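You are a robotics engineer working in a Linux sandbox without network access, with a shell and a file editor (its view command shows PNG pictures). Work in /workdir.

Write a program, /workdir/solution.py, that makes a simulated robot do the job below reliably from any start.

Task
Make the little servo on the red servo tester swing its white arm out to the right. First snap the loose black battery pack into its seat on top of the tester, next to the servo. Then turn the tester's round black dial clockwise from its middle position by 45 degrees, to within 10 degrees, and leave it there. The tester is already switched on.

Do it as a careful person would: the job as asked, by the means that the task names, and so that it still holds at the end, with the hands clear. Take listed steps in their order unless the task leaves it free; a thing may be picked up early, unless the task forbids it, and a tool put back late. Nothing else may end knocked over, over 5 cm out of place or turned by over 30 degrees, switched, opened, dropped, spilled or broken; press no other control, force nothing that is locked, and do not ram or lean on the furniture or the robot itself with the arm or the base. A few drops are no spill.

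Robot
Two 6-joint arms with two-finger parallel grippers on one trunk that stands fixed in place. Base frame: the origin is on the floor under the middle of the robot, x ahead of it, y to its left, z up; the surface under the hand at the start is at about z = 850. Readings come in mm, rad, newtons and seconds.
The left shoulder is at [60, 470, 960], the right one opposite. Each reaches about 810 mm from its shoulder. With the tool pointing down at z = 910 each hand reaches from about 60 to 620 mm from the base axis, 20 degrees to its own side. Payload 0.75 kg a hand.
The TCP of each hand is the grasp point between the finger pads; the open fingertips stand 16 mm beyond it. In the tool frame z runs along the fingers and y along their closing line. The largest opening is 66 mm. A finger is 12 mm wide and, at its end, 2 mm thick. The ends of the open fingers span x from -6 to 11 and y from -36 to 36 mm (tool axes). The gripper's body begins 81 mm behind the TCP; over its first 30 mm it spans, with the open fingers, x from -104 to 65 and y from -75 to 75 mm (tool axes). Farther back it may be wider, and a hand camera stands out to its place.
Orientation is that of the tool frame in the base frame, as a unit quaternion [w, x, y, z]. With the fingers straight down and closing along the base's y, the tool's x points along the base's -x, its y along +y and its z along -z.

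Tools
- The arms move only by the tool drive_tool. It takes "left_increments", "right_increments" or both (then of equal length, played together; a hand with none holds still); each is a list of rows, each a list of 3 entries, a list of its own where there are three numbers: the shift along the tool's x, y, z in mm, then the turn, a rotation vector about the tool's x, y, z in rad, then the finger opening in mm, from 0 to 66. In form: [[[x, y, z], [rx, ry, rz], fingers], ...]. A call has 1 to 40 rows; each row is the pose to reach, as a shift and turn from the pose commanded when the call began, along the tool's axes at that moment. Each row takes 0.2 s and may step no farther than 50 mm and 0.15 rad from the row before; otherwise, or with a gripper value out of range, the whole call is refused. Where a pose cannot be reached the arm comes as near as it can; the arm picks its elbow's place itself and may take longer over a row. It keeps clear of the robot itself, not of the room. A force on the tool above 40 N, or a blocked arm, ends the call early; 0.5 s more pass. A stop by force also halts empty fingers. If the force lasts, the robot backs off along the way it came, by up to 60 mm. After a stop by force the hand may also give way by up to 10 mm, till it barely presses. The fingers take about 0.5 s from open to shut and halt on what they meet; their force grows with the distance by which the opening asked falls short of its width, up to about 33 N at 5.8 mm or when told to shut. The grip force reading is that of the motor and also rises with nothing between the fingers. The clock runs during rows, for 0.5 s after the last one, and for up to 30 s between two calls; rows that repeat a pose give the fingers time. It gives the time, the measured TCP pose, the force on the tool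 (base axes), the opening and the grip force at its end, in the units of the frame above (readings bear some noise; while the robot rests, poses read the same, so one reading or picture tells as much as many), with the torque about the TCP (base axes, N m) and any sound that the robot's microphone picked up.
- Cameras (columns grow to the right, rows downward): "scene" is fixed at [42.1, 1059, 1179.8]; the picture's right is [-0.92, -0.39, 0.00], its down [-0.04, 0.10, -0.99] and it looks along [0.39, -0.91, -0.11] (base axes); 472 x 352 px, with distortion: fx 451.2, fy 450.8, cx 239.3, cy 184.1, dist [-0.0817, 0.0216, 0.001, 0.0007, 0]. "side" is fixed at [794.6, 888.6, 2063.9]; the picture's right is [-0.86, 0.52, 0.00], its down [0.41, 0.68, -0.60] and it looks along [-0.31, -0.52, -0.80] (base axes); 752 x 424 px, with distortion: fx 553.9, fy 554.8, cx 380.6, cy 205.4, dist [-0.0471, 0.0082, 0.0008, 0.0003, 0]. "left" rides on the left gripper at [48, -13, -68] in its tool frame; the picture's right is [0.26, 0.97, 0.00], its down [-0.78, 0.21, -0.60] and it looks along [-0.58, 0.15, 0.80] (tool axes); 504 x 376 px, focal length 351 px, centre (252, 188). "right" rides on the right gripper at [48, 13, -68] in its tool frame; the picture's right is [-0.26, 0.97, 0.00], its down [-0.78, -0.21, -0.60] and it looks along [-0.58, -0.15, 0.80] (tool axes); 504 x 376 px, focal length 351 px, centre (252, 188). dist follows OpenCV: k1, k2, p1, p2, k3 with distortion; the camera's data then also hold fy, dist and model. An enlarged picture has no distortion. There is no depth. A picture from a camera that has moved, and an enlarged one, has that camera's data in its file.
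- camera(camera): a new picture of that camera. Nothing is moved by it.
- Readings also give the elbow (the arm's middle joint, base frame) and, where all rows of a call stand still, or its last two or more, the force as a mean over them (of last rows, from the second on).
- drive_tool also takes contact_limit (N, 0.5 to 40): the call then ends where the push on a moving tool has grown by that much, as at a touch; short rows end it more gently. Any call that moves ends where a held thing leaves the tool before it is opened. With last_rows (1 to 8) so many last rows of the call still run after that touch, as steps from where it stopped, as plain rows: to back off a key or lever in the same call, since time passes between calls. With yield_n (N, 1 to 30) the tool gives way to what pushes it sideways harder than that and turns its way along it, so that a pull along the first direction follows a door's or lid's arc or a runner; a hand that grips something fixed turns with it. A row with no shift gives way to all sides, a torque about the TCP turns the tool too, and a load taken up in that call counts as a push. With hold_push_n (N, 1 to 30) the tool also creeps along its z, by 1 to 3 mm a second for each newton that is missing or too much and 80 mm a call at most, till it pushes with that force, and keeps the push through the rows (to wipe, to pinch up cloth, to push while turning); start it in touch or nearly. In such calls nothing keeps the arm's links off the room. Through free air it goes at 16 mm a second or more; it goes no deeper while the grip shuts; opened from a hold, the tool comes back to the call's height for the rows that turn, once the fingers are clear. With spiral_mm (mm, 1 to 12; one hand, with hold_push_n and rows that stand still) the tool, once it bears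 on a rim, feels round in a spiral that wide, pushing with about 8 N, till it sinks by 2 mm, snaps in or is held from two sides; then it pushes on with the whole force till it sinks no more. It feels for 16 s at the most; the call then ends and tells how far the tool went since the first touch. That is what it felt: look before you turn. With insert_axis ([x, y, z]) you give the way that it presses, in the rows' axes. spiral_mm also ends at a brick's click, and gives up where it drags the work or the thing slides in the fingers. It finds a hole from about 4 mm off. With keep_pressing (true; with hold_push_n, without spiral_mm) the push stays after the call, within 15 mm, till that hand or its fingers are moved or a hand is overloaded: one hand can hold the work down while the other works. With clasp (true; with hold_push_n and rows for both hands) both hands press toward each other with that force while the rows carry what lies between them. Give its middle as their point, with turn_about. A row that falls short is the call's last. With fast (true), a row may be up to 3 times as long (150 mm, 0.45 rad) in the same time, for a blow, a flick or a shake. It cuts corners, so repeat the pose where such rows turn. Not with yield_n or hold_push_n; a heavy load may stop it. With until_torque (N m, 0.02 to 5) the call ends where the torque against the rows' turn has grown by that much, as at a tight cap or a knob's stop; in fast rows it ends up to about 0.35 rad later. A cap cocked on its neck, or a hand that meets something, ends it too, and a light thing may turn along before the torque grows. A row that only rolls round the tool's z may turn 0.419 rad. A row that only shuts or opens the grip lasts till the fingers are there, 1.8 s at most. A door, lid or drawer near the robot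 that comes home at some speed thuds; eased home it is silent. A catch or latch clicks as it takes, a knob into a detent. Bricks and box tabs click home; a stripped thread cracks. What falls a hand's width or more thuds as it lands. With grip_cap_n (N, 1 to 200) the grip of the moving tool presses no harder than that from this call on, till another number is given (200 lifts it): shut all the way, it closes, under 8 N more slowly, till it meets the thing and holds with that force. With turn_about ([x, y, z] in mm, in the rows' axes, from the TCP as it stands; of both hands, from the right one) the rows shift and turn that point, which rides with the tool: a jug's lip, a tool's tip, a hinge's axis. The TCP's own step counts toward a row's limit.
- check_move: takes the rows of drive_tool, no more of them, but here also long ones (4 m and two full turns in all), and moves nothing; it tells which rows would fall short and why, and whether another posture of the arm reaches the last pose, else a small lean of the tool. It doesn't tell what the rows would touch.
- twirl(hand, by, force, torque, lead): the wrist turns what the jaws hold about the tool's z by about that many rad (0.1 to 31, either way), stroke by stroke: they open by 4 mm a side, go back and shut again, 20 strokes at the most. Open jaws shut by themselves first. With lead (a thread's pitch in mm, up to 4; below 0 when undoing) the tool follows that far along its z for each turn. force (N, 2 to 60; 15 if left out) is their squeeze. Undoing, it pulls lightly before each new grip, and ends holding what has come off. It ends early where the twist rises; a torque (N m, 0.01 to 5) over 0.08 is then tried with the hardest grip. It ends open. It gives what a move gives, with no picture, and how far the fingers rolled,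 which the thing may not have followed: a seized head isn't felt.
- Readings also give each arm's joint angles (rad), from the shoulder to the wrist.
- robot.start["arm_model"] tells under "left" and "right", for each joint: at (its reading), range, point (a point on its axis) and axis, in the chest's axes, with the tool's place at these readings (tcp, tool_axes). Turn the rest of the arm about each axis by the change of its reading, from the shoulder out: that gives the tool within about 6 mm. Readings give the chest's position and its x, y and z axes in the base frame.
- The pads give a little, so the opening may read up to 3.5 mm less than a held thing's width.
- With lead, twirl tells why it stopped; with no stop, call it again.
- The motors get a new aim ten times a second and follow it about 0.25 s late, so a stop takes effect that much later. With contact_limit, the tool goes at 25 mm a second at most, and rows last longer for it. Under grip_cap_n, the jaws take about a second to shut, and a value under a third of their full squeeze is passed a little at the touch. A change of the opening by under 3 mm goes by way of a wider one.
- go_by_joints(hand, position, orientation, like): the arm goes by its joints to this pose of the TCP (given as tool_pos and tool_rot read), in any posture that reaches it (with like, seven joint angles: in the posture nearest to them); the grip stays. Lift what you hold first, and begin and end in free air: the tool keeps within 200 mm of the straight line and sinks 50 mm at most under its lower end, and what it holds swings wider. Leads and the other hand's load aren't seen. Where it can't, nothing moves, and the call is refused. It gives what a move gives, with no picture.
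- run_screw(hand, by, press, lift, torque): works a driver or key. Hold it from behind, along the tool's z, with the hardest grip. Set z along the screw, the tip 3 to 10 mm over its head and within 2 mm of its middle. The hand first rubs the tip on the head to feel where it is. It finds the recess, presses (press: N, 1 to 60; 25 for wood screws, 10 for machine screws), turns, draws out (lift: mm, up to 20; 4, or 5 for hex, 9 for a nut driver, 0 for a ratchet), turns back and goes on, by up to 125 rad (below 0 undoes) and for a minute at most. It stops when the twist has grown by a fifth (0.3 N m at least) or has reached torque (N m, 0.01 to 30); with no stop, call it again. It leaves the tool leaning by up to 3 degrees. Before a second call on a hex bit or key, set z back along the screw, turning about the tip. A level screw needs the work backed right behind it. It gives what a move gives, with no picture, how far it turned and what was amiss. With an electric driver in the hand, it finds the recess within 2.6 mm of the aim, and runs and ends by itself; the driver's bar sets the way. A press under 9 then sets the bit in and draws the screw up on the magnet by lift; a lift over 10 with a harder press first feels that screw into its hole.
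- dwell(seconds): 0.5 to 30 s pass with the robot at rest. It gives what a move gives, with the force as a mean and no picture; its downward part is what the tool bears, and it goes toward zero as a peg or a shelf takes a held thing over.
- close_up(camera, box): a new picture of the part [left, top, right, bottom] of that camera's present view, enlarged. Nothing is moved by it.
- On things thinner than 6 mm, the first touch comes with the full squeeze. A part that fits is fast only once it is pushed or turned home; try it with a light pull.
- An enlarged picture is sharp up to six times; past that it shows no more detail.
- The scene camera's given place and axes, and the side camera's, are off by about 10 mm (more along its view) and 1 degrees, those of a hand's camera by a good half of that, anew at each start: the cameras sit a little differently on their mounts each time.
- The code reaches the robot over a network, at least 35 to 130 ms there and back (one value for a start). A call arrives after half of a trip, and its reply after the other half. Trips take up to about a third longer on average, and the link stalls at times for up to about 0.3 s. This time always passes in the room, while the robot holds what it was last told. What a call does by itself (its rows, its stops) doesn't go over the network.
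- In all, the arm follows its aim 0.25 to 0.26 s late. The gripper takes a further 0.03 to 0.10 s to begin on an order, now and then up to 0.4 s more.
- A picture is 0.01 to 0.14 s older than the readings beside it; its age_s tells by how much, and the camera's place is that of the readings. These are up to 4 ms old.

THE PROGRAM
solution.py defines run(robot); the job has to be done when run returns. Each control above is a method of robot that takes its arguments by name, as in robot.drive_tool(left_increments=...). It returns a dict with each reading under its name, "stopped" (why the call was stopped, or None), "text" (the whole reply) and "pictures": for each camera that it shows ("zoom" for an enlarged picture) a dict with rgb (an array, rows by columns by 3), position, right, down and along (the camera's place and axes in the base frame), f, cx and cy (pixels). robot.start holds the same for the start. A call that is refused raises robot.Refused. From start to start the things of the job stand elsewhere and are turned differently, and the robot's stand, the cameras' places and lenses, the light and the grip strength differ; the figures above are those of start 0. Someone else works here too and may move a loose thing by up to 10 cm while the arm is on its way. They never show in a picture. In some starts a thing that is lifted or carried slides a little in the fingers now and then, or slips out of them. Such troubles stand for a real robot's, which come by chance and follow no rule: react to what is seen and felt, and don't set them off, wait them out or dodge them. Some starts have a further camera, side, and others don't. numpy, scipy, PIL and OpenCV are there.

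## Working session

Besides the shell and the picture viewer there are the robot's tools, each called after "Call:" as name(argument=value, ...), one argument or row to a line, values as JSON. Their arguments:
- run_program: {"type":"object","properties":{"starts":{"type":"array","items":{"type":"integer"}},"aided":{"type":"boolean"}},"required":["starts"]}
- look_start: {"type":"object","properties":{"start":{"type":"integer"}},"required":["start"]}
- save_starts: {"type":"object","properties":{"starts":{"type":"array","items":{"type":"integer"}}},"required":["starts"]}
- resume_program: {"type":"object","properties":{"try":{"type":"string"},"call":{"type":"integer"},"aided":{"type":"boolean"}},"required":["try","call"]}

Start 0 reads:
time_s: 0.0
left_tool_pos: [356.7, 680.6, 1056.0]
left_tool_rot: [-0.015, 0.0, 1.0, -0.01]
left_contact_force: [-0.1, 0.1, 0.3]
left_wrist_torque: [0.02, -0.02, 0.01]
left_width: 66.1
left_grasp_force: 0.1
left_joint angles: [-0.616, 0.04, 0.0, 1.538, 0.0, 1.6, -0.618]
left_elbow: [116.9, 511.8, 1257.1]
right_tool_pos: [296.8, -193.7, 1137.2]
right_tool_rot: [-0.003, -0.001, 1.0, -0.004]
right_contact_force: [-0.1, -0.1, -0.6]
right_wrist_torque: [0.06, 0.0, -0.01]
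right_width: 66.3
right_grasp_force: 0.0
right_joint angles: [0.862, 0.058, 0.0, 1.239, 0.0, 1.854, 0.86]
right_elbow: [109.8, -414.2, 1255.7]
chest position: [-0.2, -0.0, 960.1]
chest axes: [[1.0, 0.0, 0.0], [0.0, 1.0, 0.0], [0.0, 0.0, 1.0]]
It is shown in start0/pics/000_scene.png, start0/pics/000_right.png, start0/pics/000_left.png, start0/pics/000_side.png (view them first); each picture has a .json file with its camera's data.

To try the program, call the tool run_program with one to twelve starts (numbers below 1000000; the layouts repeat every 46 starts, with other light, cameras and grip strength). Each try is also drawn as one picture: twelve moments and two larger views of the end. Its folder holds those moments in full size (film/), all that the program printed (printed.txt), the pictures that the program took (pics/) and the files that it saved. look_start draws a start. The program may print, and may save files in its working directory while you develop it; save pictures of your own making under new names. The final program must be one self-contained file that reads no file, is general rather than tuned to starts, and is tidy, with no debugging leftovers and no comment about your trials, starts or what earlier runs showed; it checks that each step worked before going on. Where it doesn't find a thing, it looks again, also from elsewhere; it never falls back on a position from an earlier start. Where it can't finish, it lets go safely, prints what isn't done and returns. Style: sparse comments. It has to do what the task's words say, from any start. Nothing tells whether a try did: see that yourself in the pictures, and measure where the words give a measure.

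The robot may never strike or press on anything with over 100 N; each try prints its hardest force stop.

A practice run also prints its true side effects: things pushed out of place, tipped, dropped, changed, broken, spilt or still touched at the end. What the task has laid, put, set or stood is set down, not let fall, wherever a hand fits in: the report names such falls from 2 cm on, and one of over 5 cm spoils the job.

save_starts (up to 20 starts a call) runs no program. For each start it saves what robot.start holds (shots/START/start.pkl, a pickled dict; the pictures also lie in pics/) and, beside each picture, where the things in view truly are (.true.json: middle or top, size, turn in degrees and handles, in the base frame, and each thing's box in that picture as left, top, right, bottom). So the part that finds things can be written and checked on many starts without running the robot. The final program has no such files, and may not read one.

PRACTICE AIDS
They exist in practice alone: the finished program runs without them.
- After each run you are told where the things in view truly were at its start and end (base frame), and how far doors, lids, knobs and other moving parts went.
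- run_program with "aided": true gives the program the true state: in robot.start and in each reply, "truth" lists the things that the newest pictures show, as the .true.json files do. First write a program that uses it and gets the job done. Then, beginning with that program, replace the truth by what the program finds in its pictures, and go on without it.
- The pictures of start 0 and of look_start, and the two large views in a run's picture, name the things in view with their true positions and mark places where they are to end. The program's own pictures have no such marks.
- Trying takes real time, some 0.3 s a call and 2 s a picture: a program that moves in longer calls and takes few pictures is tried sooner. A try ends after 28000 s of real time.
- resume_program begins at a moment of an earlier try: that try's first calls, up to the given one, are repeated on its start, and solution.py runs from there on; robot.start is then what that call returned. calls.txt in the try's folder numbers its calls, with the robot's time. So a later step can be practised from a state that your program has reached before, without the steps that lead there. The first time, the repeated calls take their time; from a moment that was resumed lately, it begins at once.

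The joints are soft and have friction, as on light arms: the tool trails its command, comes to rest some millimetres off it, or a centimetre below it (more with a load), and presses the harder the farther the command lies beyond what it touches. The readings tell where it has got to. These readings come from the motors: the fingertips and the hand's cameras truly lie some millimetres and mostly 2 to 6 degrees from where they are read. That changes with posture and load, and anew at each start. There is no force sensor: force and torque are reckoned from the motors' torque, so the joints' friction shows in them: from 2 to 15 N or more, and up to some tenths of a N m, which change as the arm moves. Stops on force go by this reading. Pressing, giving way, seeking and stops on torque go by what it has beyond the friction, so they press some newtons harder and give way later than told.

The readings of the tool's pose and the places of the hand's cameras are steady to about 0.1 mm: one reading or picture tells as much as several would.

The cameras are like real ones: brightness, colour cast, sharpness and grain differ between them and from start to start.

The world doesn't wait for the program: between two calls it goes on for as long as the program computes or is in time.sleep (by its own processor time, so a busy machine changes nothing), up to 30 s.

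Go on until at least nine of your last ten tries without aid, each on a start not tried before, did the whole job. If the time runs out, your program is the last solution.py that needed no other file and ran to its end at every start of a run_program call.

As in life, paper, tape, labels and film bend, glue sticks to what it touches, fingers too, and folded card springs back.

```bash
cd /workdir; ls -laR . | head -50; cat start0/pics/*.json; nproc; free -g; python3 -V; pip list 2>/dev/null
```

```text
.:
total 16
drwxr-xr-x  4 agent agent 4096 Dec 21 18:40 .
drwxr-xr-x 22 root  root  4096 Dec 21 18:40 ..
drwxr-xr-x  2 agent agent 4096 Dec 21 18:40 pics
drwxr-xr-x  3 agent agent 4096 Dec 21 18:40 start0

./pics:
total 8
drwxr-xr-x 2 agent agent 4096 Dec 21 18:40 .
drwxr-xr-x 4 agent agent 4096 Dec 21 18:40 ..

./start0:
total 12
drwxr-xr-x 3 agent agent 4096 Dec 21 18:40 .
drwxr-xr-x 4 agent agent 4096 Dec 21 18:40 ..
drwxr-xr-x 2 agent agent 4096 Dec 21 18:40 pics

./start0/pics:
total 1044
drwxr-xr-x 2 agent agent   4096 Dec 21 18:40 .
drwxr-xr-x 3 agent agent   4096 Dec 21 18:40 ..
-rw-r--r-- 1 agent agent    196 Jan  1  1970 000_left.json
-rw-r--r-- 1 agent agent 211328 Jan  1  1970 000_left.png
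-rw-r--r-- 1 agent agent    199 Jan  1  1970 000_right.json
-rw-r--r-- 1 agent agent 197184 Jan  1  1970 000_right.png
-rw-r--r-- 1 agent agent    273 Jan  1  1970 000_scene.json
-rw-r--r-- 1 agent agent 220230 Jan  1  1970 000_scene.png
-rw-r--r-- 1 agent agent    273 Jan  1  1970 000_side.json
-rw-r--r-- 1 agent agent 407100 Jan  1  1970 000_side.png
{"position": [310.7, 669.1, 1125.2], "right": [-0.2563, 0.9665, -0.0133], "down": [0.7933, 0.2184, 0.5683], "along": [0.5521, 0.1351, -0.8227], "f": 351.0, "cx": 252.0, "cy": 188.0, "age_s": 0.04}{"position": [250.1, -181.9, 1206.1], "right": [0.2551, 0.9669, -0.0109], "down": [0.7799, -0.1992, 0.5934], "along": [0.5716, -0.1598, -0.8048], "f": 351.0, "cx": 252.0, "cy": 188.0, "age_s": 0.027}{"position": [42.1, 1059.0, 1179.8], "right": [-0.9189, -0.3945, 0.0], "down": [-0.0443, 0.1031, -0.9937], "along": [0.392, -0.9131, -0.1122], "f": 451.2, "cx": 239.3, "cy": 184.1, "fy": 450.8, "dist": [-0.0817, 0.0216, 0.001, 0.0007, 0], "model": "radial", "age_s": 0.035}{"position": [794.6, 888.6, 2063.9], "right": [-0.8554, 0.5179, 0.0], "down": [0.4129, 0.682, -0.6037], "along": [-0.3126, -0.5164, -0.7972], "f": 553.9, "cx": 380.6, "cy": 205.4, "fy": 554.8, "dist": [-0.0471, 0.0082, 0.0008, 0.0003, 0], "model": "radial", "age_s": 0.048}2
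               total        used        free      shared  buff/cache   available
Mem:               3           0           3           0           0           3
Swap:              0           0           0
Python 3.13.15
```

View /workdir/start0/pics/000_scene.png

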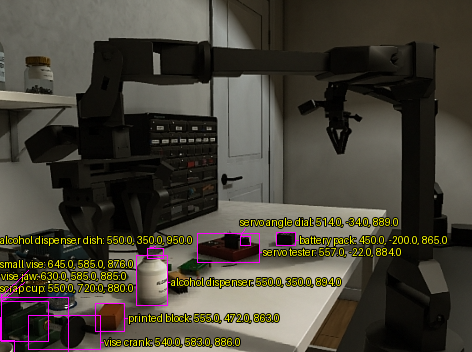

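View /workdir/start0/pics/000_right.png

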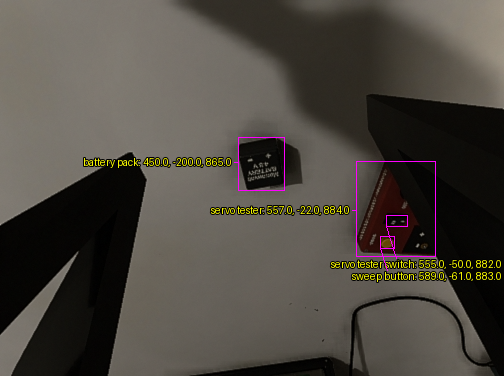

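View /workdir/start0/pics/000_left.png

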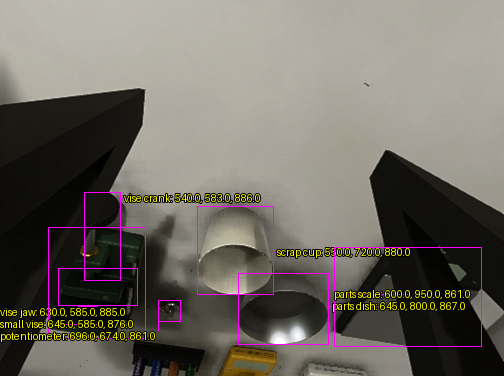

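View /workdir/start0/pics/000_side.png

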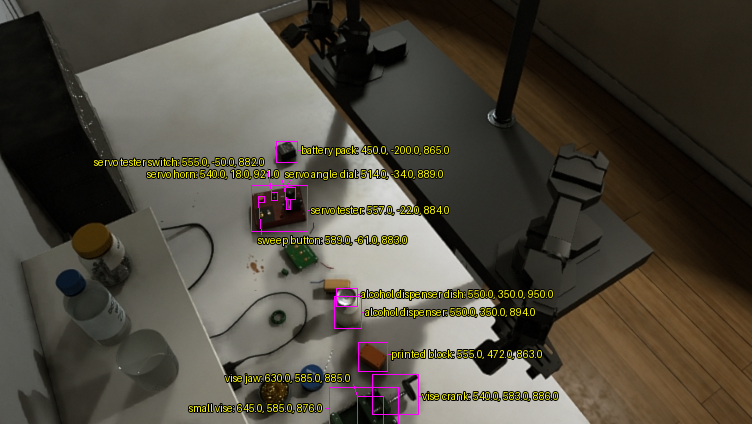

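Call:
save_starts(
  starts=[0,1,2,3,4,5,6,7,8,9,10,11,12,13,14,15,16,17,18,19],
)

```text
shots/0: start.pkl, pics/000_scene.true.json, pics/000_right.true.json, pics/000_left.true.json, pics/000_side.true.json
shots/1: start.pkl, pics/000_scene.true.json, pics/000_right.true.json, pics/000_left.true.json, pics/000_side.true.json
shots/2: start.pkl, pics/000_scene.true.json, pics/000_right.true.json, pics/000_left.true.json, pics/000_side.true.json
shots/3: start.pkl, pics/000_scene.true.json, pics/000_right.true.json, pics/000_left.true.json, pics/000_side.true.json
shots/4: start.pkl, pics/000_scene.true.json, pics/000_right.true.json, pics/000_left.true.json, pics/000_side.true.json
shots/5: start.pkl, pics/000_scene.true.json, pics/000_right.true.json, pics/000_left.true.json, pics/000_side.true.json
shots/6: start.pkl, pics/000_scene.true.json, pics/000_right.true.json, pics/000_left.true.json, pics/000_side.true.json
shots/7: start.pkl, pics/000_scene.true.json, pics/000_right.true.json, pics/000_left.true.json, pics/000_side.true.json
shots/8: start.pkl, pics/000_scene.true.json, pics/000_right.true.json, pics/000_left.true.json, pics/000_side.true.json
shots/9: start.pkl, pics/000_scene.true.json, pics/000_right.true.json, pics/000_left.true.json, pics/000_side.true.json
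shots/10: start.pkl, pics/000_scene.true.json, pics/000_right.true.json, pics/000_left.true.json, pics/000_side.true.json
shots/11: start.pkl, pics/000_scene.true.json, pics/000_right.true.json, pics/000_left.true.json, pics/000_side.true.json
shots/12: start.pkl, pics/000_scene.true.json, pics/000_right.true.json, pics/000_left.true.json, pics/000_side.true.json
shots/13: start.pkl, pics/000_scene.true.json, pics/000_right.true.json, pics/000_left.true.json, pics/000_side.true.json
shots/14: start.pkl, pics/000_scene.true.json, pics/000_right.true.json, pics/000_left.true.json, pics/000_side.true.json
shots/15: start.pkl, pics/000_scene.true.json, pics/000_right.true.json, pics/000_left.true.json, pics/000_side.true.json
shots/16: start.pkl, pics/000_scene.true.json, pics/000_right.true.json, pics/000_left.true.json, pics/000_side.true.json
shots/17: start.pkl, pics/000_scene.true.json, pics/000_right.true.json, pics/000_left.true.json, pics/000_side.true.json
shots/18: start.pkl, pics/000_scene.true.json, pics/000_right.true.json, pics/000_left.true.json, pics/000_side.true.json
shots/19: start.pkl, pics/000_scene.true.json, pics/000_right.true.json, pics/000_left.true.json, pics/000_side.true.json
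```

```bash
cd /workdir; ls shots/0 shots/0/pics; cat shots/0/pics/000_side.true.json; echo; cat shots/0/pics/000_right.true.json; python3 -c "
import pickle
s=pickle.load(open('shots/0/start.pkl','rb'))
for k,v in s.items():
    if k=='pictures':
        for c,p in v.items(): print(c,{a:(b.shape if a=='rgb' else b) for a,b in p.items()})
    else: print(k,repr(v))
"; python3 -c "import cv2,scipy,numpy;print(cv2.__version__,scipy.__version__,numpy.__version__)"; python3 -c "import matplotlib"; python3 -c "import torch"; which gcc
```

```text
shots/0:
pics
start.pkl

shots/0/pics:
000_left.json
000_left.png
000_left.true.json
000_right.json
000_right.png
000_right.true.json
000_scene.json
000_scene.png
000_scene.true.json
000_side.json
000_side.png
000_side.true.json
{"time_s": 0.0, "things": [{"name": "servo tester", "centre": [557.0, -22.0, 884.0], "size": [136.0, 110.0, 69.0], "yaw": -17.0, "tilt": 0, "foot_top_z": [850.0, 919.0], "box": [251, 185, 307, 231]}, {"name": "servo angle dial", "centre": [514.0, -34.0, 889.0], "handles": [[514.0, -34.0, 891.0]], "moves": "turns", "axis": [0.0, 0.0, -1.0], "pivot": [514.0, -34.0, 880.0], "now": -0.0, "shut_open": [-90.0, 90.0], "box": [285, 187, 295, 199]}, {"name": "scrap cup", "centre": [550.0, 720.0, 880.0], "size": [68.0, 66.0, 60.0], "yaw": -90.0, "tilt": 0, "foot_top_z": [850.0, 910.0]}, {"name": "vise crank", "centre": [540.0, 583.0, 886.0], "handles": [[511.0, 568.0, 886.0]], "moves": "turns", "axis": [1.0, 0.0, 0.0], "pivot": [585.0, 585.0, 886.0], "now": 0.0, "shut_open": [0.0, 3960.0], "box": [372, 374, 418, 414]}, {"name": "battery pack", "centre": [450.0, -200.0, 865.0], "size": [44.0, 48.0, 30.0], "yaw": -90.0, "tilt": 0, "foot_top_z": [850.0, 880.0], "box": [276, 141, 297, 162]}, {"name": "vise jaw", "centre":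 [630.0, 585.0, 885.0], "moves": "slides", "axis": [1.0, 0.0, 0.0], "now": 0.0, "shut_open": [0.0, 44.0], "box": [357, 396, 383, 430]}, {"name": "printed block", "centre": [555.0, 472.0, 863.0], "size": [56.0, 34.0, 26.0], "yaw": -66.0, "tilt": 0, "foot_top_z": [850.0, 876.0], "box": [358, 342, 387, 371]}, {"name": "small vise", "centre": [645.0, 585.0, 876.0], "size": [90.0, 120.0, 52.0], "yaw": -90.0, "tilt": 0, "foot_top_z": [850.0, 902.0], "box": [329, 387, 398, 430]}, {"name": "parts dish", "centre": [645.0, 800.0, 867.0], "size": [104.0, 101.0, 35.0], "yaw": -90.0, "tilt": 0, "foot_top_z": [850.0, 885.0]}, {"name": "servo horn", "centre": [540.0, 18.0, 921.0], "moves": "turns", "axis": [0.0, 0.0, -1.0], "pivot": [538.0, 11.0, 919.0], "now": -0.0, "shut_open": [-92.0, 92.0], "box": [286, 199, 290, 209]}, {"name": "servo tester switch", "centre": [555.0, -50.0, 882.0], "handles": [[555.0, -50.0, 886.0]], "moves": "turns", "axis": [-0.96, 0.29, 0.0], "pivot": [555.0, -51.0, 882.0], "now": 12.0, "shut_open": [-12.0, 12.0], "box": [271, 192, 277, 200]}, {"name": "potentiometer", "centre": [696.0, 674.0, 861.0], "size": [17.0, 20.0, 23.0], "yaw": 40.0, "tilt": 0, "foot_top_z": [850.0, 873.0]}, {"name": "alcohol dispenser dish", "centre": [550.0, 350.0, 950.0], "moves": "slides", "axis": [0.0, 0.0, -1.0], "now": -0.0, "shut_open": [0.0, 7.0], "box": [336, 288, 357, 306]}, {"name": "sweep button", "centre": [589.0, -61.0, 883.0], "handles": [[589.0, -61.0, 886.0]], "moves": "slides", "axis": [0.0, 0.0, -1.0], "now": -0.0, "shut_open": [0.0, 3.0], "box": [258, 196, 264, 202]}, {"name": "parts scale", "centre": [600.0, 950.0, 861.0], "size": [130.0, 164.0, 22.0], "yaw": -90.0, "tilt": 0, "foot_top_z": [850.0, 872.0]}, {"name": "alcohol dispenser", "centre": [550.0, 350.0, 894.0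], "size": [60.0, 60.0, 88.0], "yaw": -90.0, "tilt": 0, "foot_top_z": [850.0, 938.0], "box": [334, 296, 361, 328]}]}
{"time_s": 0.0, "things": [{"name": "servo tester", "centre": [557.0, -22.0, 884.0], "size": [136.0, 110.0, 69.0], "yaw": -17.0, "tilt": 0, "foot_top_z": [850.0, 919.0], "box": [356, 161, 435, 256]}, {"name": "servo angle dial", "centre": [514.0, -34.0, 889.0], "handles": [[514.0, -34.0, 891.0]], "moves": "turns", "axis": [0.0, 0.0, -1.0], "pivot": [514.0, -34.0, 880.0], "now": -0.0, "shut_open": [-90.0, 90.0]}, {"name": "scrap cup", "centre": [550.0, 720.0, 880.0], "size": [68.0, 66.0, 60.0], "yaw": -90.0, "tilt": 0, "foot_top_z": [850.0, 910.0]}, {"name": "vise crank", "centre": [540.0, 583.0, 886.0], "handles": [[511.0, 568.0, 886.0]], "moves": "turns", "axis": [1.0, 0.0, 0.0], "pivot": [585.0, 585.0, 886.0], "now": 0.0, "shut_open": [0.0, 3960.0]}, {"name": "battery pack", "centre": [450.0, -200.0, 865.0], "size": [44.0, 48.0, 30.0], "yaw": -90.0, "tilt": 0, "foot_top_z": [850.0, 880.0], "box": [238, 137, 284, 190]}, {"name": "vise jaw", "centre": [630.0, 585.0, 885.0], "moves": "slides", "axis": [1.0, 0.0, 0.0], "now": 0.0, "shut_open": [0.0, 44.0]}, {"name": "printed block", "centre": [555.0, 472.0, 863.0], "size": [56.0, 34.0, 26.0], "yaw": -66.0, "tilt": 0, "foot_top_z": [850.0, 876.0]}, {"name": "small vise", "centre": [645.0, 585.0, 876.0], "size": [90.0, 120.0, 52.0], "yaw": -90.0, "tilt": 0, "foot_top_z": [850.0, 902.0]}, {"name": "parts dish", "centre": [645.0, 800.0, 867.0], "size": [104.0, 101.0, 35.0], "yaw": -90.0, "tilt": 0, "foot_top_z": [850.0, 885.0]}, {"name": "servo horn", "centre": [540.0, 18.0, 921.0], "moves": "turns", "axis": [0.0, 0.0, -1.0], "pivot": [538.0, 11.0, 919.0], "now": -0.0, "shut_open": [-92.0, 92.0]}, {"name": "servo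 tester switch", "centre": [555.0, -50.0, 882.0], "handles": [[555.0, -50.0, 886.0]], "moves": "turns", "axis": [-0.96, 0.29, 0.0], "pivot": [555.0, -51.0, 882.0], "now": 12.0, "shut_open": [-12.0, 12.0], "box": [386, 215, 407, 226]}, {"name": "potentiometer", "centre": [696.0, 674.0, 861.0], "size": [17.0, 20.0, 23.0], "yaw": 40.0, "tilt": 0, "foot_top_z": [850.0, 873.0]}, {"name": "alcohol dispenser dish", "centre": [550.0, 350.0, 950.0], "moves": "slides", "axis": [0.0, 0.0, -1.0], "now": -0.0, "shut_open": [0.0, 7.0]}, {"name": "sweep button", "centre": [589.0, -61.0, 883.0], "handles": [[589.0, -61.0, 886.0]], "moves": "slides", "axis": [0.0, 0.0, -1.0], "now": -0.0, "shut_open": [0.0, 3.0], "box": [380, 236, 394, 248]}, {"name": "parts scale", "centre": [600.0, 950.0, 861.0], "size": [130.0, 164.0, 22.0], "yaw": -90.0, "tilt": 0, "foot_top_z": [850.0, 872.0]}, {"name": "alcohol dispenser", "centre": [550.0, 350.0, 894.0], "size": [60.0, 60.0, 88.0], "yaw": -90.0, "tilt": 0, "foot_top_z": [850.0, 938.0]}]}stopped None
text 'time_s: 0.0\nleft_tool_pos: [356.7, 680.6, 1056.0]\nleft_tool_rot: [-0.015, 0.0, 1.0, -0.01]\nleft_contact_force: [-0.1, 0.1, 0.3]\nleft_wrist_torque: [0.02, -0.02, 0.01]\nleft_width: 66.1\nleft_grasp_force: 0.1\nleft_joint angles: [-0.616, 0.04, 0.0, 1.538, 0.0, 1.6, -0.618]\nleft_elbow: [116.9, 511.8, 1257.1]\nright_tool_pos: [296.8, -193.7, 1137.2]\nright_tool_rot: [-0.003, -0.001, 1.0, -0.004]\nright_contact_force: [-0.1, -0.1, -0.6]\nright_wrist_torque: [0.06, 0.0, -0.01]\nright_width: 66.3\nright_grasp_force: 0.0\nright_joint angles: [0.862, 0.058, 0.0, 1.239, 0.0, 1.854, 0.86]\nright_elbow: [109.8, -414.2, 1255.7]\nchest position: [-0.2, -0.0, 960.1]\nchest axes: [[1.0, 0.0, 0.0], [0.0, 1.0, 0.0], [0.0, 0.0, 1.0]]'
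time_s 0.0
left_tool_pos [356.7, 680.6, 1056.0]
left_tool_rot [-0.015, 0.0, 1.0, -0.01]
left_contact_force [-0.1, 0.1, 0.3]
left_wrist_torque [0.02, -0.02, 0.01]
left_width 66.1
left_grasp_force 0.1
left_joint angles [-0.616, 0.04, 0.0, 1.538, 0.0, 1.6, -0.618]
left_elbow [116.9, 511.8, 1257.1]
right_tool_pos [296.8, -193.7, 1137.2]
right_tool_rot [-0.003, -0.001, 1.0, -0.004]
right_contact_force [-0.1, -0.1, -0.6]
right_wrist_torque [0.06, 0.0, -0.01]
right_width 66.3
right_grasp_force 0.0
right_joint angles [0.862, 0.058, 0.0, 1.239, 0.0, 1.854, 0.86]
right_elbow [109.8, -414.2, 1255.7]
chest position [-0.2, -0.0, 960.1]
chest axes [[1.0, 0.0, 0.0], [0.0, 1.0, 0.0], [0.0, 0.0, 1.0]]
scene {'position': array([  42.1, 1059. , 1179.8]), 'right': array([-0.9189, -0.3945,  0.    ]), 'down': array([-0.0443,  0.1031, -0.9937]), 'along': array([ 0.392 , -0.9131, -0.1122]), 'f': 451.2, 'cx': 239.3, 'cy': 184.1, 'fy': 450.8, 'dist': array([-0.0817,  0.0216,  0.001 ,  0.0007,  0.    ]), 'model': 'radial', 'age_s': 0.035, 'rgb': (352, 472, 3)}
right {'position': array([ 250.1, -181.9, 1206.1]), 'right': array([ 0.2551,  0.9669, -0.0109]), 'down': array([ 0.7799, -0.1992,  0.5934]), 'along': array([ 0.5716, -0.1598, -0.8048]), 'f': 351.0, 'cx': 252.0, 'cy': 188.0, 'age_s': 0.027, 'rgb': (376, 504, 3)}
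left {'position': array([ 310.7,  669.1, 1125.2]), 'right': array([-0.2563,  0.9665, -0.0133]), 'down': array([0.7933, 0.2184, 0.5683]), 'along': array([ 0.5521,  0.1351, -0.8227]), 'f': 351.0, 'cx': 252.0, 'cy': 188.0, 'age_s': 0.04, 'rgb': (376, 504, 3)}
side {'position': array([ 794.6,  888.6, 2063.9]), 'right': array([-0.8554,  0.5179,  0.    ]), 'down': array([ 0.4129,  0.682 , -0.6037]), 'along': array([-0.3126, -0.5164, -0.7972]), 'f': 553.9, 'cx': 380.6, 'cy': 205.4, 'fy': 554.8, 'dist': array([-0.0471,  0.0082,  0.0008,  0.0003,  0.    ]), 'model': 'radial', 'age_s': 0.048, 'rgb': (424, 752, 3)}
arm_model {'left': {'at': [-0.61697, 0.03944, 0.0, 1.53764, -0.0007, 1.60064, -0.6175], 'range': [[-3.05433, 3.05433], [-1.81514, 1.22173], [0.0, 0.0], [0.03491, 3.10669], [-3.05433, 3.05433], [-1.8326, 2.19911], [-3.05433, 3.05433]], 'point': [[60.0, 470.0, -48.1], [60.0, 470.0, 0.0], [60.0, 470.0, 0.0], [118.2, 511.3, 297.4], [281.3, 627.0, 296.2], [362.9, 684.8, 295.5], [359.7, 682.7, 190.9]], 'axis': [[0.0, 0.0, -1.0], [-0.5786, 0.8156, 0.0], [0.0, 0.0, 0.0], [-0.5786, 0.8156, 0.0], [-0.8156, -0.5786, 0.0062], [-0.5786, 0.8156, 0.0008], [0.0299, 0.0203, 0.9993]], 'slides': [False, False, False, False, False, False, False], 'tcp': [357.0, 680.8, 95.9], 'tool_axes': [[-0.9996, 0.0, 0.0291], [-0.0006, 0.9998, -0.0203], [-0.0291, -0.0203, -0.9994]]}, 'right': {'at': [0.86272, 0.05847, 0.0, 1.23918, -0.00035, 1.85389, 0.8608], 'range': [[-3.05433, 3.05433], [-1.81514, 1.22173], [0.0, 0.0], [0.03491, 3.10669], [-3.05433, 3.05433], [-1.8326, 2.19911], [-3.05433, 3.05433]], 'point': [[60.0, -470.0, -48.0], [60.0, -470.0, 0.0], [60.0, -470.0, 0.0], [110.1, -411.5, 296.0], [235.3, -265.3, 350.0], [298.0, -192.1, 377.0], [297.3, -192.9, 272.2]], 'axis': [[0.0, 0.0, 1.0], [-0.7596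, 0.6504, 0.0], [0.0, 0.0, 0.0], [-0.7596, 0.6504, 0.0], [0.6263, 0.7314, 0.2699], [-0.7595, 0.6505, -0.0004], [-0.0061, -0.0078, -1.0]], 'slides': [False, False, False, False, False, False, False], 'tcp': [296.8, -193.7, 177.2], 'tool_axes': [[-1.0, -0.0009, 0.0053], [-0.001, 1.0, -0.0077], [-0.0053, -0.0078, -1.0]]}}
4.12.0 1.16.1 2.3.5Traceback (most recent call last):
  File "<string>", line 1, in <module>
    import matplotlib
ModuleNotFoundError: No module named 'matplotlib'
Traceback (most recent call last):
  File "<string>", line 1, in <module>
    import torch
ModuleNotFoundError: No module named 'torch'
which: no gcc in (/usr/local/sbin:/usr/local/bin:/usr/sbin:/usr/bin:/sbin:/bin)
```

Call:
save_starts(
  starts=[20,21,22,23,24,25,26,27,28,29,30,31,32,33,34,35],
)

```text
shots/20: start.pkl, pics/000_scene.true.json, pics/000_right.true.json, pics/000_left.true.json, pics/000_side.true.json
shots/21: start.pkl, pics/000_scene.true.json, pics/000_right.true.json, pics/000_left.true.json, pics/000_side.true.json
shots/22: start.pkl, pics/000_scene.true.json, pics/000_right.true.json, pics/000_left.true.json, pics/000_side.true.json
shots/23: start.pkl, pics/000_scene.true.json, pics/000_right.true.json, pics/000_left.true.json, pics/000_side.true.json
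shots/24: start.pkl, pics/000_scene.true.json, pics/000_right.true.json, pics/000_left.true.json, pics/000_side.true.json
shots/25: start.pkl, pics/000_scene.true.json, pics/000_right.true.json, pics/000_left.true.json, pics/000_side.true.json
shots/26: start.pkl, pics/000_scene.true.json, pics/000_right.true.json, pics/000_left.true.json, pics/000_side.true.json
shots/27: start.pkl, pics/000_scene.true.json, pics/000_right.true.json, pics/000_left.true.json, pics/000_side.true.json
shots/28: start.pkl, pics/000_scene.true.json, pics/000_right.true.json, pics/000_left.true.json, pics/000_side.true.json
shots/29: start.pkl, pics/000_scene.true.json, pics/000_right.true.json, pics/000_left.true.json, pics/000_side.true.json
shots/30: start.pkl, pics/000_scene.true.json, pics/000_right.true.json, pics/000_left.true.json, pics/000_side.true.json
shots/31: start.pkl, pics/000_scene.true.json, pics/000_right.true.json, pics/000_left.true.json, pics/000_side.true.json
shots/32: start.pkl, pics/000_scene.true.json, pics/000_right.true.json, pics/000_left.true.json, pics/000_side.true.json
shots/33: start.pkl, pics/000_scene.true.json, pics/000_right.true.json, pics/000_left.true.json, pics/000_side.true.json
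shots/34: start.pkl, pics/000_scene.true.json, pics/000_right.true.json, pics/000_left.true.json, pics/000_side.true.json
shots/35: start.pkl, pics/000_scene.true.json, pics/000_right.true.json, pics/000_left.true.json, pics/000_side.true.json
```

```bash
cd /workdir; cat > tab.py <<'E'
import pickle,json,numpy as np,glob
for i in range(36):
    s=pickle.load(open(f'shots/{i}/start.pkl','rb'))
    T={}
    for f in glob.glob(f'shots/{i}/pics/*.true.json'):
        for t in json.load(open(f))['things']: T[t['name']]=t
    te=T['servo tester'];b=T['battery pack']
    d=np.array(T['servo angle dial']['pivot'])-te['centre']
    a=np.radians(te['yaw']);R=np.array([[np.cos(a),np.sin(a),0],[-np.sin(a),np.cos(a),0],[0,0,1]])
    h=np.array(T['servo horn']['pivot'])-te['centre']
    sw=np.array(T['sweep button']['centre'])-te['centre']
    print(i,list(s['pictures']),'T',te['centre'],te['size'],te['yaw'],'B',b['centre'],b['size'],b['yaw'],'d',(R@d).round(),'h',(R@h).round(),'sw',(R@sw).round(),T['servo angle dial']['now'])
    print('    L',s['left_tool_pos'],'R',s['right_tool_pos'],s['chest position'],s['arm_model']['right']['point'][1], s['chest axes'][0])
E
python3 tab.py
```

```text
0 ['scene', 'right', 'left', 'side'] T [557.0, -22.0, 884.0] [136.0, 110.0, 69.0] -17.0 B [450.0, -200.0, 865.0] [44.0, 48.0, 30.0] -90.0 d [-38. -24.  -4.] h [-28.  26.  35.] sw [ 42. -28.  -1.] -0.0
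    L [356.7, 680.6, 1056.0] R [296.8, -193.7, 1137.2] [-0.2, -0.0, 960.1] [60.0, -470.0, 0.0] [1.0, 0.0, 0.0]Traceback (most recent call last):
  File "/workdir/tab.py", line 10, in <module>
    h=np.array(T['servo horn']['pivot'])-te['centre']
               ~^^^^^^^^^^^^^^
KeyError: 'servo horn'
```

```bash
cd /workdir; cat > tab.py <<'E'
import pickle,json,numpy as np,glob
for i in range(36):
    s=pickle.load(open(f'shots/{i}/start.pkl','rb'))
    T={}
    for f in glob.glob(f'shots/{i}/pics/*.true.json'):
        for t in json.load(open(f))['things']: T[t['name']]=t
    te=T.get('servo tester');b=T.get('battery pack',{})
    if te is None: print(i,'no tester',list(T));continue
    a=np.radians(te['yaw']);R=np.array([[np.cos(a),np.sin(a),0],[-np.sin(a),np.cos(a),0],[0,0,1]])
    def rel(n,k):
        return (R@(np.array(T[n][k])-te['centre'])).round() if n in T else None
    print(i,len(s['pictures']),'T',te['centre'],te['size'],te['yaw'],'B',b.get('centre'),b.get('size'),b.get('yaw'),'d',rel('servo angle dial','pivot'),'h',rel('servo horn','pivot'),'sw',rel('sweep button','centre'))
    print('    L',s['left_tool_pos'],'R',s['right_tool_pos'],s['chest position'],s['arm_model']['right']['point'][1], s['chest axes'][0])
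E
python3 tab.py
```

```text
0 4 T [557.0, -22.0, 884.0] [136.0, 110.0, 69.0] -17.0 B [450.0, -200.0, 865.0] [44.0, 48.0, 30.0] -90.0 d [-38. -24.  -4.] h [-28.  26.  35.] sw [ 42. -28.  -1.]
    L [356.7, 680.6, 1056.0] R [296.8, -193.7, 1137.2] [-0.2, -0.0, 960.1] [60.0, -470.0, 0.0] [1.0, 0.0, 0.0]
1 4 T [704.0, 179.0, 884.0] [136.0, 110.0, 69.0] -43.0 B [500.0, 50.0, 865.0] [44.0, 48.0, 30.0] -90.0 d [-38. -24.  -4.] h None sw None
    L [316.5, 273.5, 1147.9] R [288.9, -23.2, 1068.5] [0.1, -0.1, 960.1] [60.0, -470.0, 0.0] [1.0, 0.0, 0.0]
2 4 T [634.0, 147.0, 884.0] [136.0, 110.0, 69.0] -139.0 B [450.0, 0.0, 865.0] [44.0, 48.0, 30.0] -90.0 d [-38. -24.  -4.] h [-28.  26.  35.] sw [ 42. -28.  -1.]
    L [304.2, 182.2, 1108.6] R [280.0, -74.8, 1069.7] [0.0, -0.0, 959.9] [60.0, -470.0, 0.0] [1.0, -0.0002, 0.0]
3 4 T [485.0, -88.0, 884.0] [136.0, 110.0, 69.0] 161.0 B [450.0, -250.0, 865.0] [44.0, 48.0, 30.0] -90.0 d [-38. -24.  -4.] h [-28.  26.  35.] sw [ 42. -28.  -1.]
    L [289.6, 23.5, 1069.0] R [276.4, -221.6, 1153.2] [-0.1, 0.1, 959.9] [60.0, -470.0, 0.0] [1.0, -0.0002, 0.0]
4 4 T [683.0, 114.0, 884.0] [136.0, 110.0, 69.0] -83.0 B [450.0, -100.0, 865.0] [44.0, 48.0, 30.0] -90.0 d [-38. -24.  -4.] h None sw [ 42. -28.  -1.]
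    L [234.4, 674.0, 1111.7] R [284.3, -56.5, 1069.4] [0.1, -0.0, 960.0] [60.0, -470.0, 0.0] [1.0, 0.0, 0.0]
5 4 T [512.0, -30.0, 884.0] [136.0, 110.0, 69.0] -20.0 B [450.0, -200.0, 865.0] [44.0, 48.0, 30.0] -90.0 d [-38. -24.  -4.] h [-28.  26.  35.] sw [ 42. -28.  -1.]
    L [278.0, 82.5, 1070.1] R [311.6, -169.4, 1116.7] [0.1, -0.1, 960.1] [60.0, -470.0, 0.0] [1.0, -0.0002, 0.0]
6 4 T [542.0, 4.0, 884.0] [136.0, 110.0, 69.0] -76.0 B [500.0, -150.0, 865.0] [44.0, 48.0, 30.0] -90.0 d [-38. -24.  -4.] h [-27.  26.  35.] sw [ 41. -28.  -1.]
    L [265.6, 117.0, 1070.4] R [307.6, -175.5, 1127.2] [0.1, -0.0, 960.0] [60.0, -470.0, 0.0] [1.0, 0.0, 0.0]
7 4 T [561.0, 7.0, 884.0] [136.0, 110.0, 69.0] -116.0 B [450.0, -150.0, 865.0] [44.0, 48.0, 30.0] -90.0 d [-38. -24.  -4.] h [-28.  26.  35.] sw None
    L [335.9, 707.9, 1055.3] R [307.0, -177.0, 1070.9] [0.1, 0.2, 960.1] [60.0, -470.0, 0.0] [1.0, 0.0, 0.0]
8 4 T [589.0, -73.0, 884.0] [136.0, 110.0, 69.0] 4.0 B [450.0, -250.0, 865.0] [44.0, 48.0, 30.0] -90.0 d [-38. -24.  -4.] h [-28.  26.  35.] sw [ 42. -28.  -1.]
    L [287.6, 38.0, 1068.3] R [407.2, -335.0, 1070.2] [-0.2, -0.1, 960.1] [60.0, -470.0, 0.0] [1.0, -0.0002, 0.0]
9 4 T [600.0, 101.0, 884.0] [136.0, 110.0, 69.0] -14.0 B [450.0, -100.0, 865.0] [44.0, 48.0, 30.0] -90.0 d [-38. -24.  -4.] h [-28.  26.  35.] sw [ 42. -29.  -1.]
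    L [313.8, 164.5, 1070.4] R [278.5, -80.7, 1069.6] [0.0, 0.1, 960.2] [60.0, -470.0, 0.0] [1.0, -0.0002, 0.0]
10 4 T [637.0, 134.0, 884.0] [136.0, 110.0, 69.0] 154.0 B [500.0, -50.0, 865.0] [44.0, 48.0, 30.0] -90.0 d [-38. -24.  -4.] h [-28.  26.  35.] sw [ 41. -28.  -1.]
    L [351.7, 227.1, 1070.0] R [281.9, -67.6, 1069.3] [0.1, 0.0, 960.0] [60.0, -470.0, 0.0] [1.0, -0.0002, 0.0]
11 4 T [639.0, 182.0, 884.0] [136.0, 110.0, 69.0] 174.0 B [450.0, 100.0, 865.0] [44.0, 48.0, 30.0] -90.0 d [-38. -24.  -4.] h [-28.  26.  35.] sw [ 42. -28.  -1.]
    L [324.3, 265.4, 1118.0] R [288.2, -33.3, 1068.6] [-0.0, -0.0, 960.2] [60.0, -470.0, 0.0] [1.0, -0.0002, 0.0]
12 4 T [633.0, -85.0, 884.0] [136.0, 110.0, 69.0] 40.0 B [450.0, -250.0, 865.0] [44.0, 48.0, 30.0] -90.0 d [-38. -24.  -4.] h [-28.  26.  35.] sw [ 42. -28.  -1.]
    L [287.6, 39.4, 1068.5] R [335.9, -249.3, 1071.8] [-0.1, 0.0, 959.9] [60.0, -470.0, 0.0] [1.0, 0.0, 0.0]
13 4 T [607.0, 149.0, 884.0] [136.0, 110.0, 69.0] 126.0 B [450.0, 0.0, 865.0] [44.0, 48.0, 30.0] -90.0 d [-38. -24.  -4.] h [-28.  26.  35.] sw [ 42. -28.  -1.]
    L [312.7, 167.4, 1120.6] R [277.1, -85.3, 1111.5] [0.2, -0.2, 960.1] [60.0, -470.0, 0.0] [1.0, -0.0002, 0.0]
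14 4 T [636.0, -94.0, 884.0] [136.0, 110.0, 69.0] -106.0 B [450.0, -250.0, 865.0] [44.0, 48.0, 30.0] -90.0 d [-38. -23.  -4.] h [-28.  26.  35.] sw [ 42. -29.  -1.]
    L [278.1, 83.8, 1069.6] R [309.5, -172.1, 1070.0] [0.0, 0.2, 959.9] [60.0, -470.0, 0.0] [1.0, 0.0, 0.0]
15 4 T [627.0, -69.0, 884.0] [136.0, 110.0, 69.0] 67.0 B [450.0, -250.0, 865.0] [44.0, 48.0, 30.0] -90.0 d [-38. -24.  -4.] h [-28.  26.  35.] sw [ 42. -28.  -1.]
    L [289.1, 27.0, 1069.3] R [416.5, -321.9, 1070.9] [-0.1, 0.2, 960.0] [60.0, -470.0, 0.0] [1.0, -0.0002, 0.0]
16 4 T [532.0, 6.0, 884.0] [136.0, 110.0, 69.0] 122.0 B [450.0, -150.0, 865.0] [44.0, 48.0, 30.0] -90.0 d [-38. -23.  -4.] h [-29.  26.  35.] sw [ 41. -28.  -1.]
    L [275.7, 92.2, 1069.5] R [354.7, -222.2, 1070.8] [-0.0, -0.0, 960.0] [60.0, -470.0, 0.0] [1.0, -0.0002, 0.0]
17 4 T [651.0, 163.0, 884.0] [136.0, 110.0, 69.0] -8.0 B [450.0, 0.0, 865.0] [44.0, 48.0, 30.0] -90.0 d [-38. -25.  -4.] h [-28.  25.  35.] sw [ 42. -27.  -1.]
    L [338.3, 246.7, 1070.7] R [281.2, -70.4, 1069.4] [0.1, 0.0, 959.9] [60.0, -470.0, 0.0] [1.0, -0.0002, 0.0]
18 4 T [544.0, -58.0, 884.0] [136.0, 110.0, 69.0] 174.0 B [500.0, -200.0, 865.0] [44.0, 48.0, 30.0] -90.0 d [-38. -24.  -4.] h [-28.  26.  35.] sw [ 42. -28.  -1.]
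    L [280.1, 76.8, 1092.2] R [330.1, -256.9, 1071.1] [-0.2, 0.1, 959.9] [60.0, -470.0, 0.0] [1.0, 0.0, 0.0]
19 4 T [559.0, -78.0, 884.0] [136.0, 110.0, 69.0] -89.0 B [450.0, -200.0, 865.0] [44.0, 48.0, 30.0] -90.0 d [-37. -24.  -4.] h [-29.  26.  35.] sw [ 43. -28.  -1.]
    L [288.1, 36.5, 1069.3] R [338.6, -246.8, 1099.0] [-0.1, -0.2, 959.9] [60.0, -470.0, 0.0] [1.0, 0.0, 0.0]
20 4 T [616.0, -81.0, 884.0] [136.0, 110.0, 69.0] 135.0 B [450.0, -150.0, 865.0] [44.0, 48.0, 30.0] -90.0 d [-38. -24.  -4.] h [-28.  26.  35.] sw [ 42. -28.  -1.]
    L [280.0, 77.8, 1097.5] R [292.9, -199.3, 1109.9] [-0.0, 0.1, 960.0] [60.0, -470.0, 0.0] [1.0, 0.0, 0.0]
21 4 T [595.0, -9.0, 884.0] [136.0, 110.0, 69.0] -47.0 B [450.0, -200.0, 865.0] [44.0, 48.0, 30.0] -90.0 d [-38. -23.  -4.] h [-28.  26.  35.] sw [ 42. -28.  -1.]
    L [268.1, 111.9, 1070.3] R [319.1, -153.0, 1070.3] [-0.1, -0.1, 960.2] [60.0, -470.0, 0.0] [1.0, 0.0, 0.0]
22 4 T [603.0, 77.0, 884.0] [136.0, 110.0, 69.0] -84.0 B [450.0, -100.0, 865.0] [44.0, 48.0, 30.0] -90.0 d [-38. -24.  -4.] h [-27.  26.  35.] sw [ 42. -28.  -1.]
    L [263.5, 122.4, 1106.1] R [275.7, -90.5, 1069.5] [0.1, -0.1, 960.1] [60.0, -470.0, 0.0] [1.0, -0.0002, 0.0]
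23 4 T [581.0, 57.0, 884.0] [136.0, 110.0, 69.0] 153.0 B [450.0, 0.0, 865.0] [44.0, 48.0, 30.0] -90.0 d [-38. -24.  -4.] h [-28.  26.  35.] sw [ 42. -28.  -1.]
    L [259.9, 130.4, 1103.6] R [281.1, -71.3, 1070.0] [-0.1, -0.1, 960.0] [60.0, -470.0, 0.0] [1.0, -0.0002, 0.0]
24 4 T [474.0, -40.0, 884.0] [136.0, 110.0, 69.0] -161.0 B [450.0, -200.0, 865.0] [44.0, 48.0, 30.0] -90.0 d [-38. -24.  -4.] h [-28.  26.  35.] sw [ 42. -28.  -1.]
    L [283.5, 62.6, 1068.7] R [312.0, -167.9, 1092.0] [-0.1, -0.1, 960.1] [60.0, -470.0, 0.0] [1.0, 0.0, 0.0]
25 4 T [533.0, -62.0, 884.0] [136.0, 110.0, 69.0] -48.0 B [450.0, -200.0, 865.0] [44.0, 48.0, 30.0] -90.0 d [-38. -24.  -4.] h [-28.  26.  35.] sw [ 42. -28.  -1.]
    L [281.5, 70.9, 1069.5] R [304.9, -180.7, 1070.8] [0.0, -0.0, 959.9] [60.0, -470.0, 0.0] [1.0, -0.0002, 0.0]
26 4 T [471.0, 37.0, 885.0] [136.0, 110.0, 69.0] 37.0 B [450.0, -150.0, 865.0] [44.0, 48.0, 30.0] -90.0 d [-38. -24.  -4.] h [-29.  27.  35.] sw [ 41. -28.  -1.]
    L [268.3, 110.0, 1070.3] R [307.9, -174.8, 1121.6] [-0.0, 0.2, 960.0] [60.0, -470.0, 0.0] [1.0, 0.0, 0.0]
27 4 T [579.0, -119.0, 884.0] [136.0, 110.0, 69.0] 41.0 B [450.0, -200.0, 865.0] [44.0, 48.0, 30.0] -90.0 d [-38. -24.  -4.] h [-28.  26.  35.] sw None
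    L [383.5, 637.6, 1054.1] R [321.5, -308.2, 1160.7] [-0.1, -0.0, 960.0] [60.0, -470.0, 0.0] [1.0, -0.0002, 0.0]
28 4 T [602.0, -63.0, 884.0] [136.0, 110.0, 69.0] -7.0 B [450.0, -200.0, 865.0] [44.0, 48.0, 30.0] -90.0 d [-38. -25.  -4.] h [-28.  26.  35.] sw [ 42. -28.  -1.]
    L [281.0, 72.6, 1070.0] R [308.4, -174.3, 1070.7] [-0.2, -0.0, 960.0] [60.0, -470.0, 0.0] [1.0, -0.0002, 0.0]
29 4 T [589.0, 118.0, 884.0] [136.0, 110.0, 69.0] 146.0 B [450.0, 0.0, 865.0] [44.0, 48.0, 30.0] -90.0 d [-38. -24.  -4.] h [-28.  26.  35.] sw [ 42. -28.  -1.]
    L [332.7, 254.4, 1097.9] R [277.6, -82.6, 1092.3] [-0.1, 0.1, 960.1] [60.0, -470.0, 0.0] [1.0, -0.0002, 0.0]
30 4 T [563.0, -66.0, 884.0] [136.0, 110.0, 69.0] -115.0 B [450.0, -200.0, 865.0] [44.0, 48.0, 30.0] -90.0 d [-38. -24.  -4.] h [-28.  25.  35.] sw [ 42. -28.  -1.]
    L [281.8, 68.5, 1069.7] R [304.4, -181.0, 1071.0] [0.2, 0.1, 960.0] [60.0, -470.0, 0.0] [1.0, 0.0, 0.0]
31 4 T [507.0, 5.0, 884.0] [136.0, 110.0, 69.0] -115.0 B [450.0, -150.0, 865.0] [44.0, 48.0, 30.0] -90.0 d [-39. -24.  -4.] h [-27.  26.  35.] sw [ 42. -28.  -1.]
    L [271.2, 104.2, 1096.8] R [263.3, -121.9, 1070.8] [-0.1, -0.2, 960.1] [60.0, -470.0, 0.0] [1.0, -0.0002, 0.0]
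32 4 T [620.0, 112.0, 884.0] [136.0, 110.0, 69.0] -48.0 B [450.0, 0.0, 865.0] [44.0, 48.0, 30.0] -90.0 d [-38. -24.  -4.] h [-28.  26.  35.] sw [ 42. -28.  -1.]
    L [346.5, 235.2, 1070.3] R [286.8, -43.7, 1068.9] [0.2, 0.2, 960.1] [60.0, -470.0, 0.0] [1.0, 0.0, 0.0]
33 4 T [571.0, -98.0, 884.0] [136.0, 110.0, 69.0] -24.0 B [450.0, -200.0, 865.0] [44.0, 48.0, 30.0] -90.0 d [-37. -24.  -4.] h [-28.  26.  35.] sw [ 42. -28.  -1.]
    L [286.6, 44.1, 1069.0] R [382.9, -254.1, 1070.4] [-0.0, 0.2, 960.1] [60.0, -470.0, 0.0] [1.0, -0.0002, 0.0]
34 4 T [611.0, -17.0, 884.0] [136.0, 110.0, 69.0] -37.0 B [500.0, -200.0, 865.0] [44.0, 48.0, 30.0] -90.0 d [-38. -24.  -4.] h [-28.  27.  35.] sw [ 42. -29.  -1.]
    L [275.6, 90.8, 1069.2] R [291.2, -202.0, 1117.3] [-0.1, -0.0, 960.0] [60.0, -470.0, 0.0] [1.0, 0.0, 0.0]
35 4 T [644.0, 176.0, 884.0] [136.0, 110.0, 69.0] 90.0 B [450.0, 0.0, 865.0] [44.0, 48.0, 30.0] -90.0 d [-38. -24.  -4.] h [-28.  26.  35.] sw [ 42. -28.  -1.]
    L [294.1, 196.9, 1112.1] R [288.8, -31.4, 1069.0] [-0.1, -0.0, 959.9] [60.0, -470.0, 0.0] [1.0, 0.0, 0.0]
```

```bash
cd /workdir; mkdir -p v; cat > mont.py <<'E'
import pickle,numpy as np,cv2,sys
def mont(ims,cols,path,scale=1):
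    h=max(i.shape[0] for i in ims);w=max(i.shape[1] for i in ims)
    rows=(len(ims)+cols-1)//cols
    M=np.zeros((rows*h,cols*w,3),np.uint8)
    for k,i in enumerate(ims):
        M[k//cols*h:k//cols*h+i.shape[0],k%cols*w:k%cols*w+i.shape[1]]=i
    if scale!=1:M=cv2.resize(M,None,fx=scale,fy=scale,interpolation=cv2.INTER_AREA if scale<1 else cv2.INTER_CUBIC)
    cv2.imwrite(path,M[:,:,::-1])
if __name__=='__main__':
    for nm,rg in (('a',range(1,7)),('b',range(7,13))):
        ims=[]
        for i in rg:
            s=pickle.load(open(f'shots/{i}/start.pkl','rb'))
            for c in ('left','right'):
                im=s['pictures'][c]['rgb'].copy();cv2.putText(im,f'{i}{c}',(5,20),0,.6,(255,255,0),2);ims.append(im)
        mont(ims,4,f'v/{nm}.png')
E
python3 mont.py
```

```text
(no output)
```

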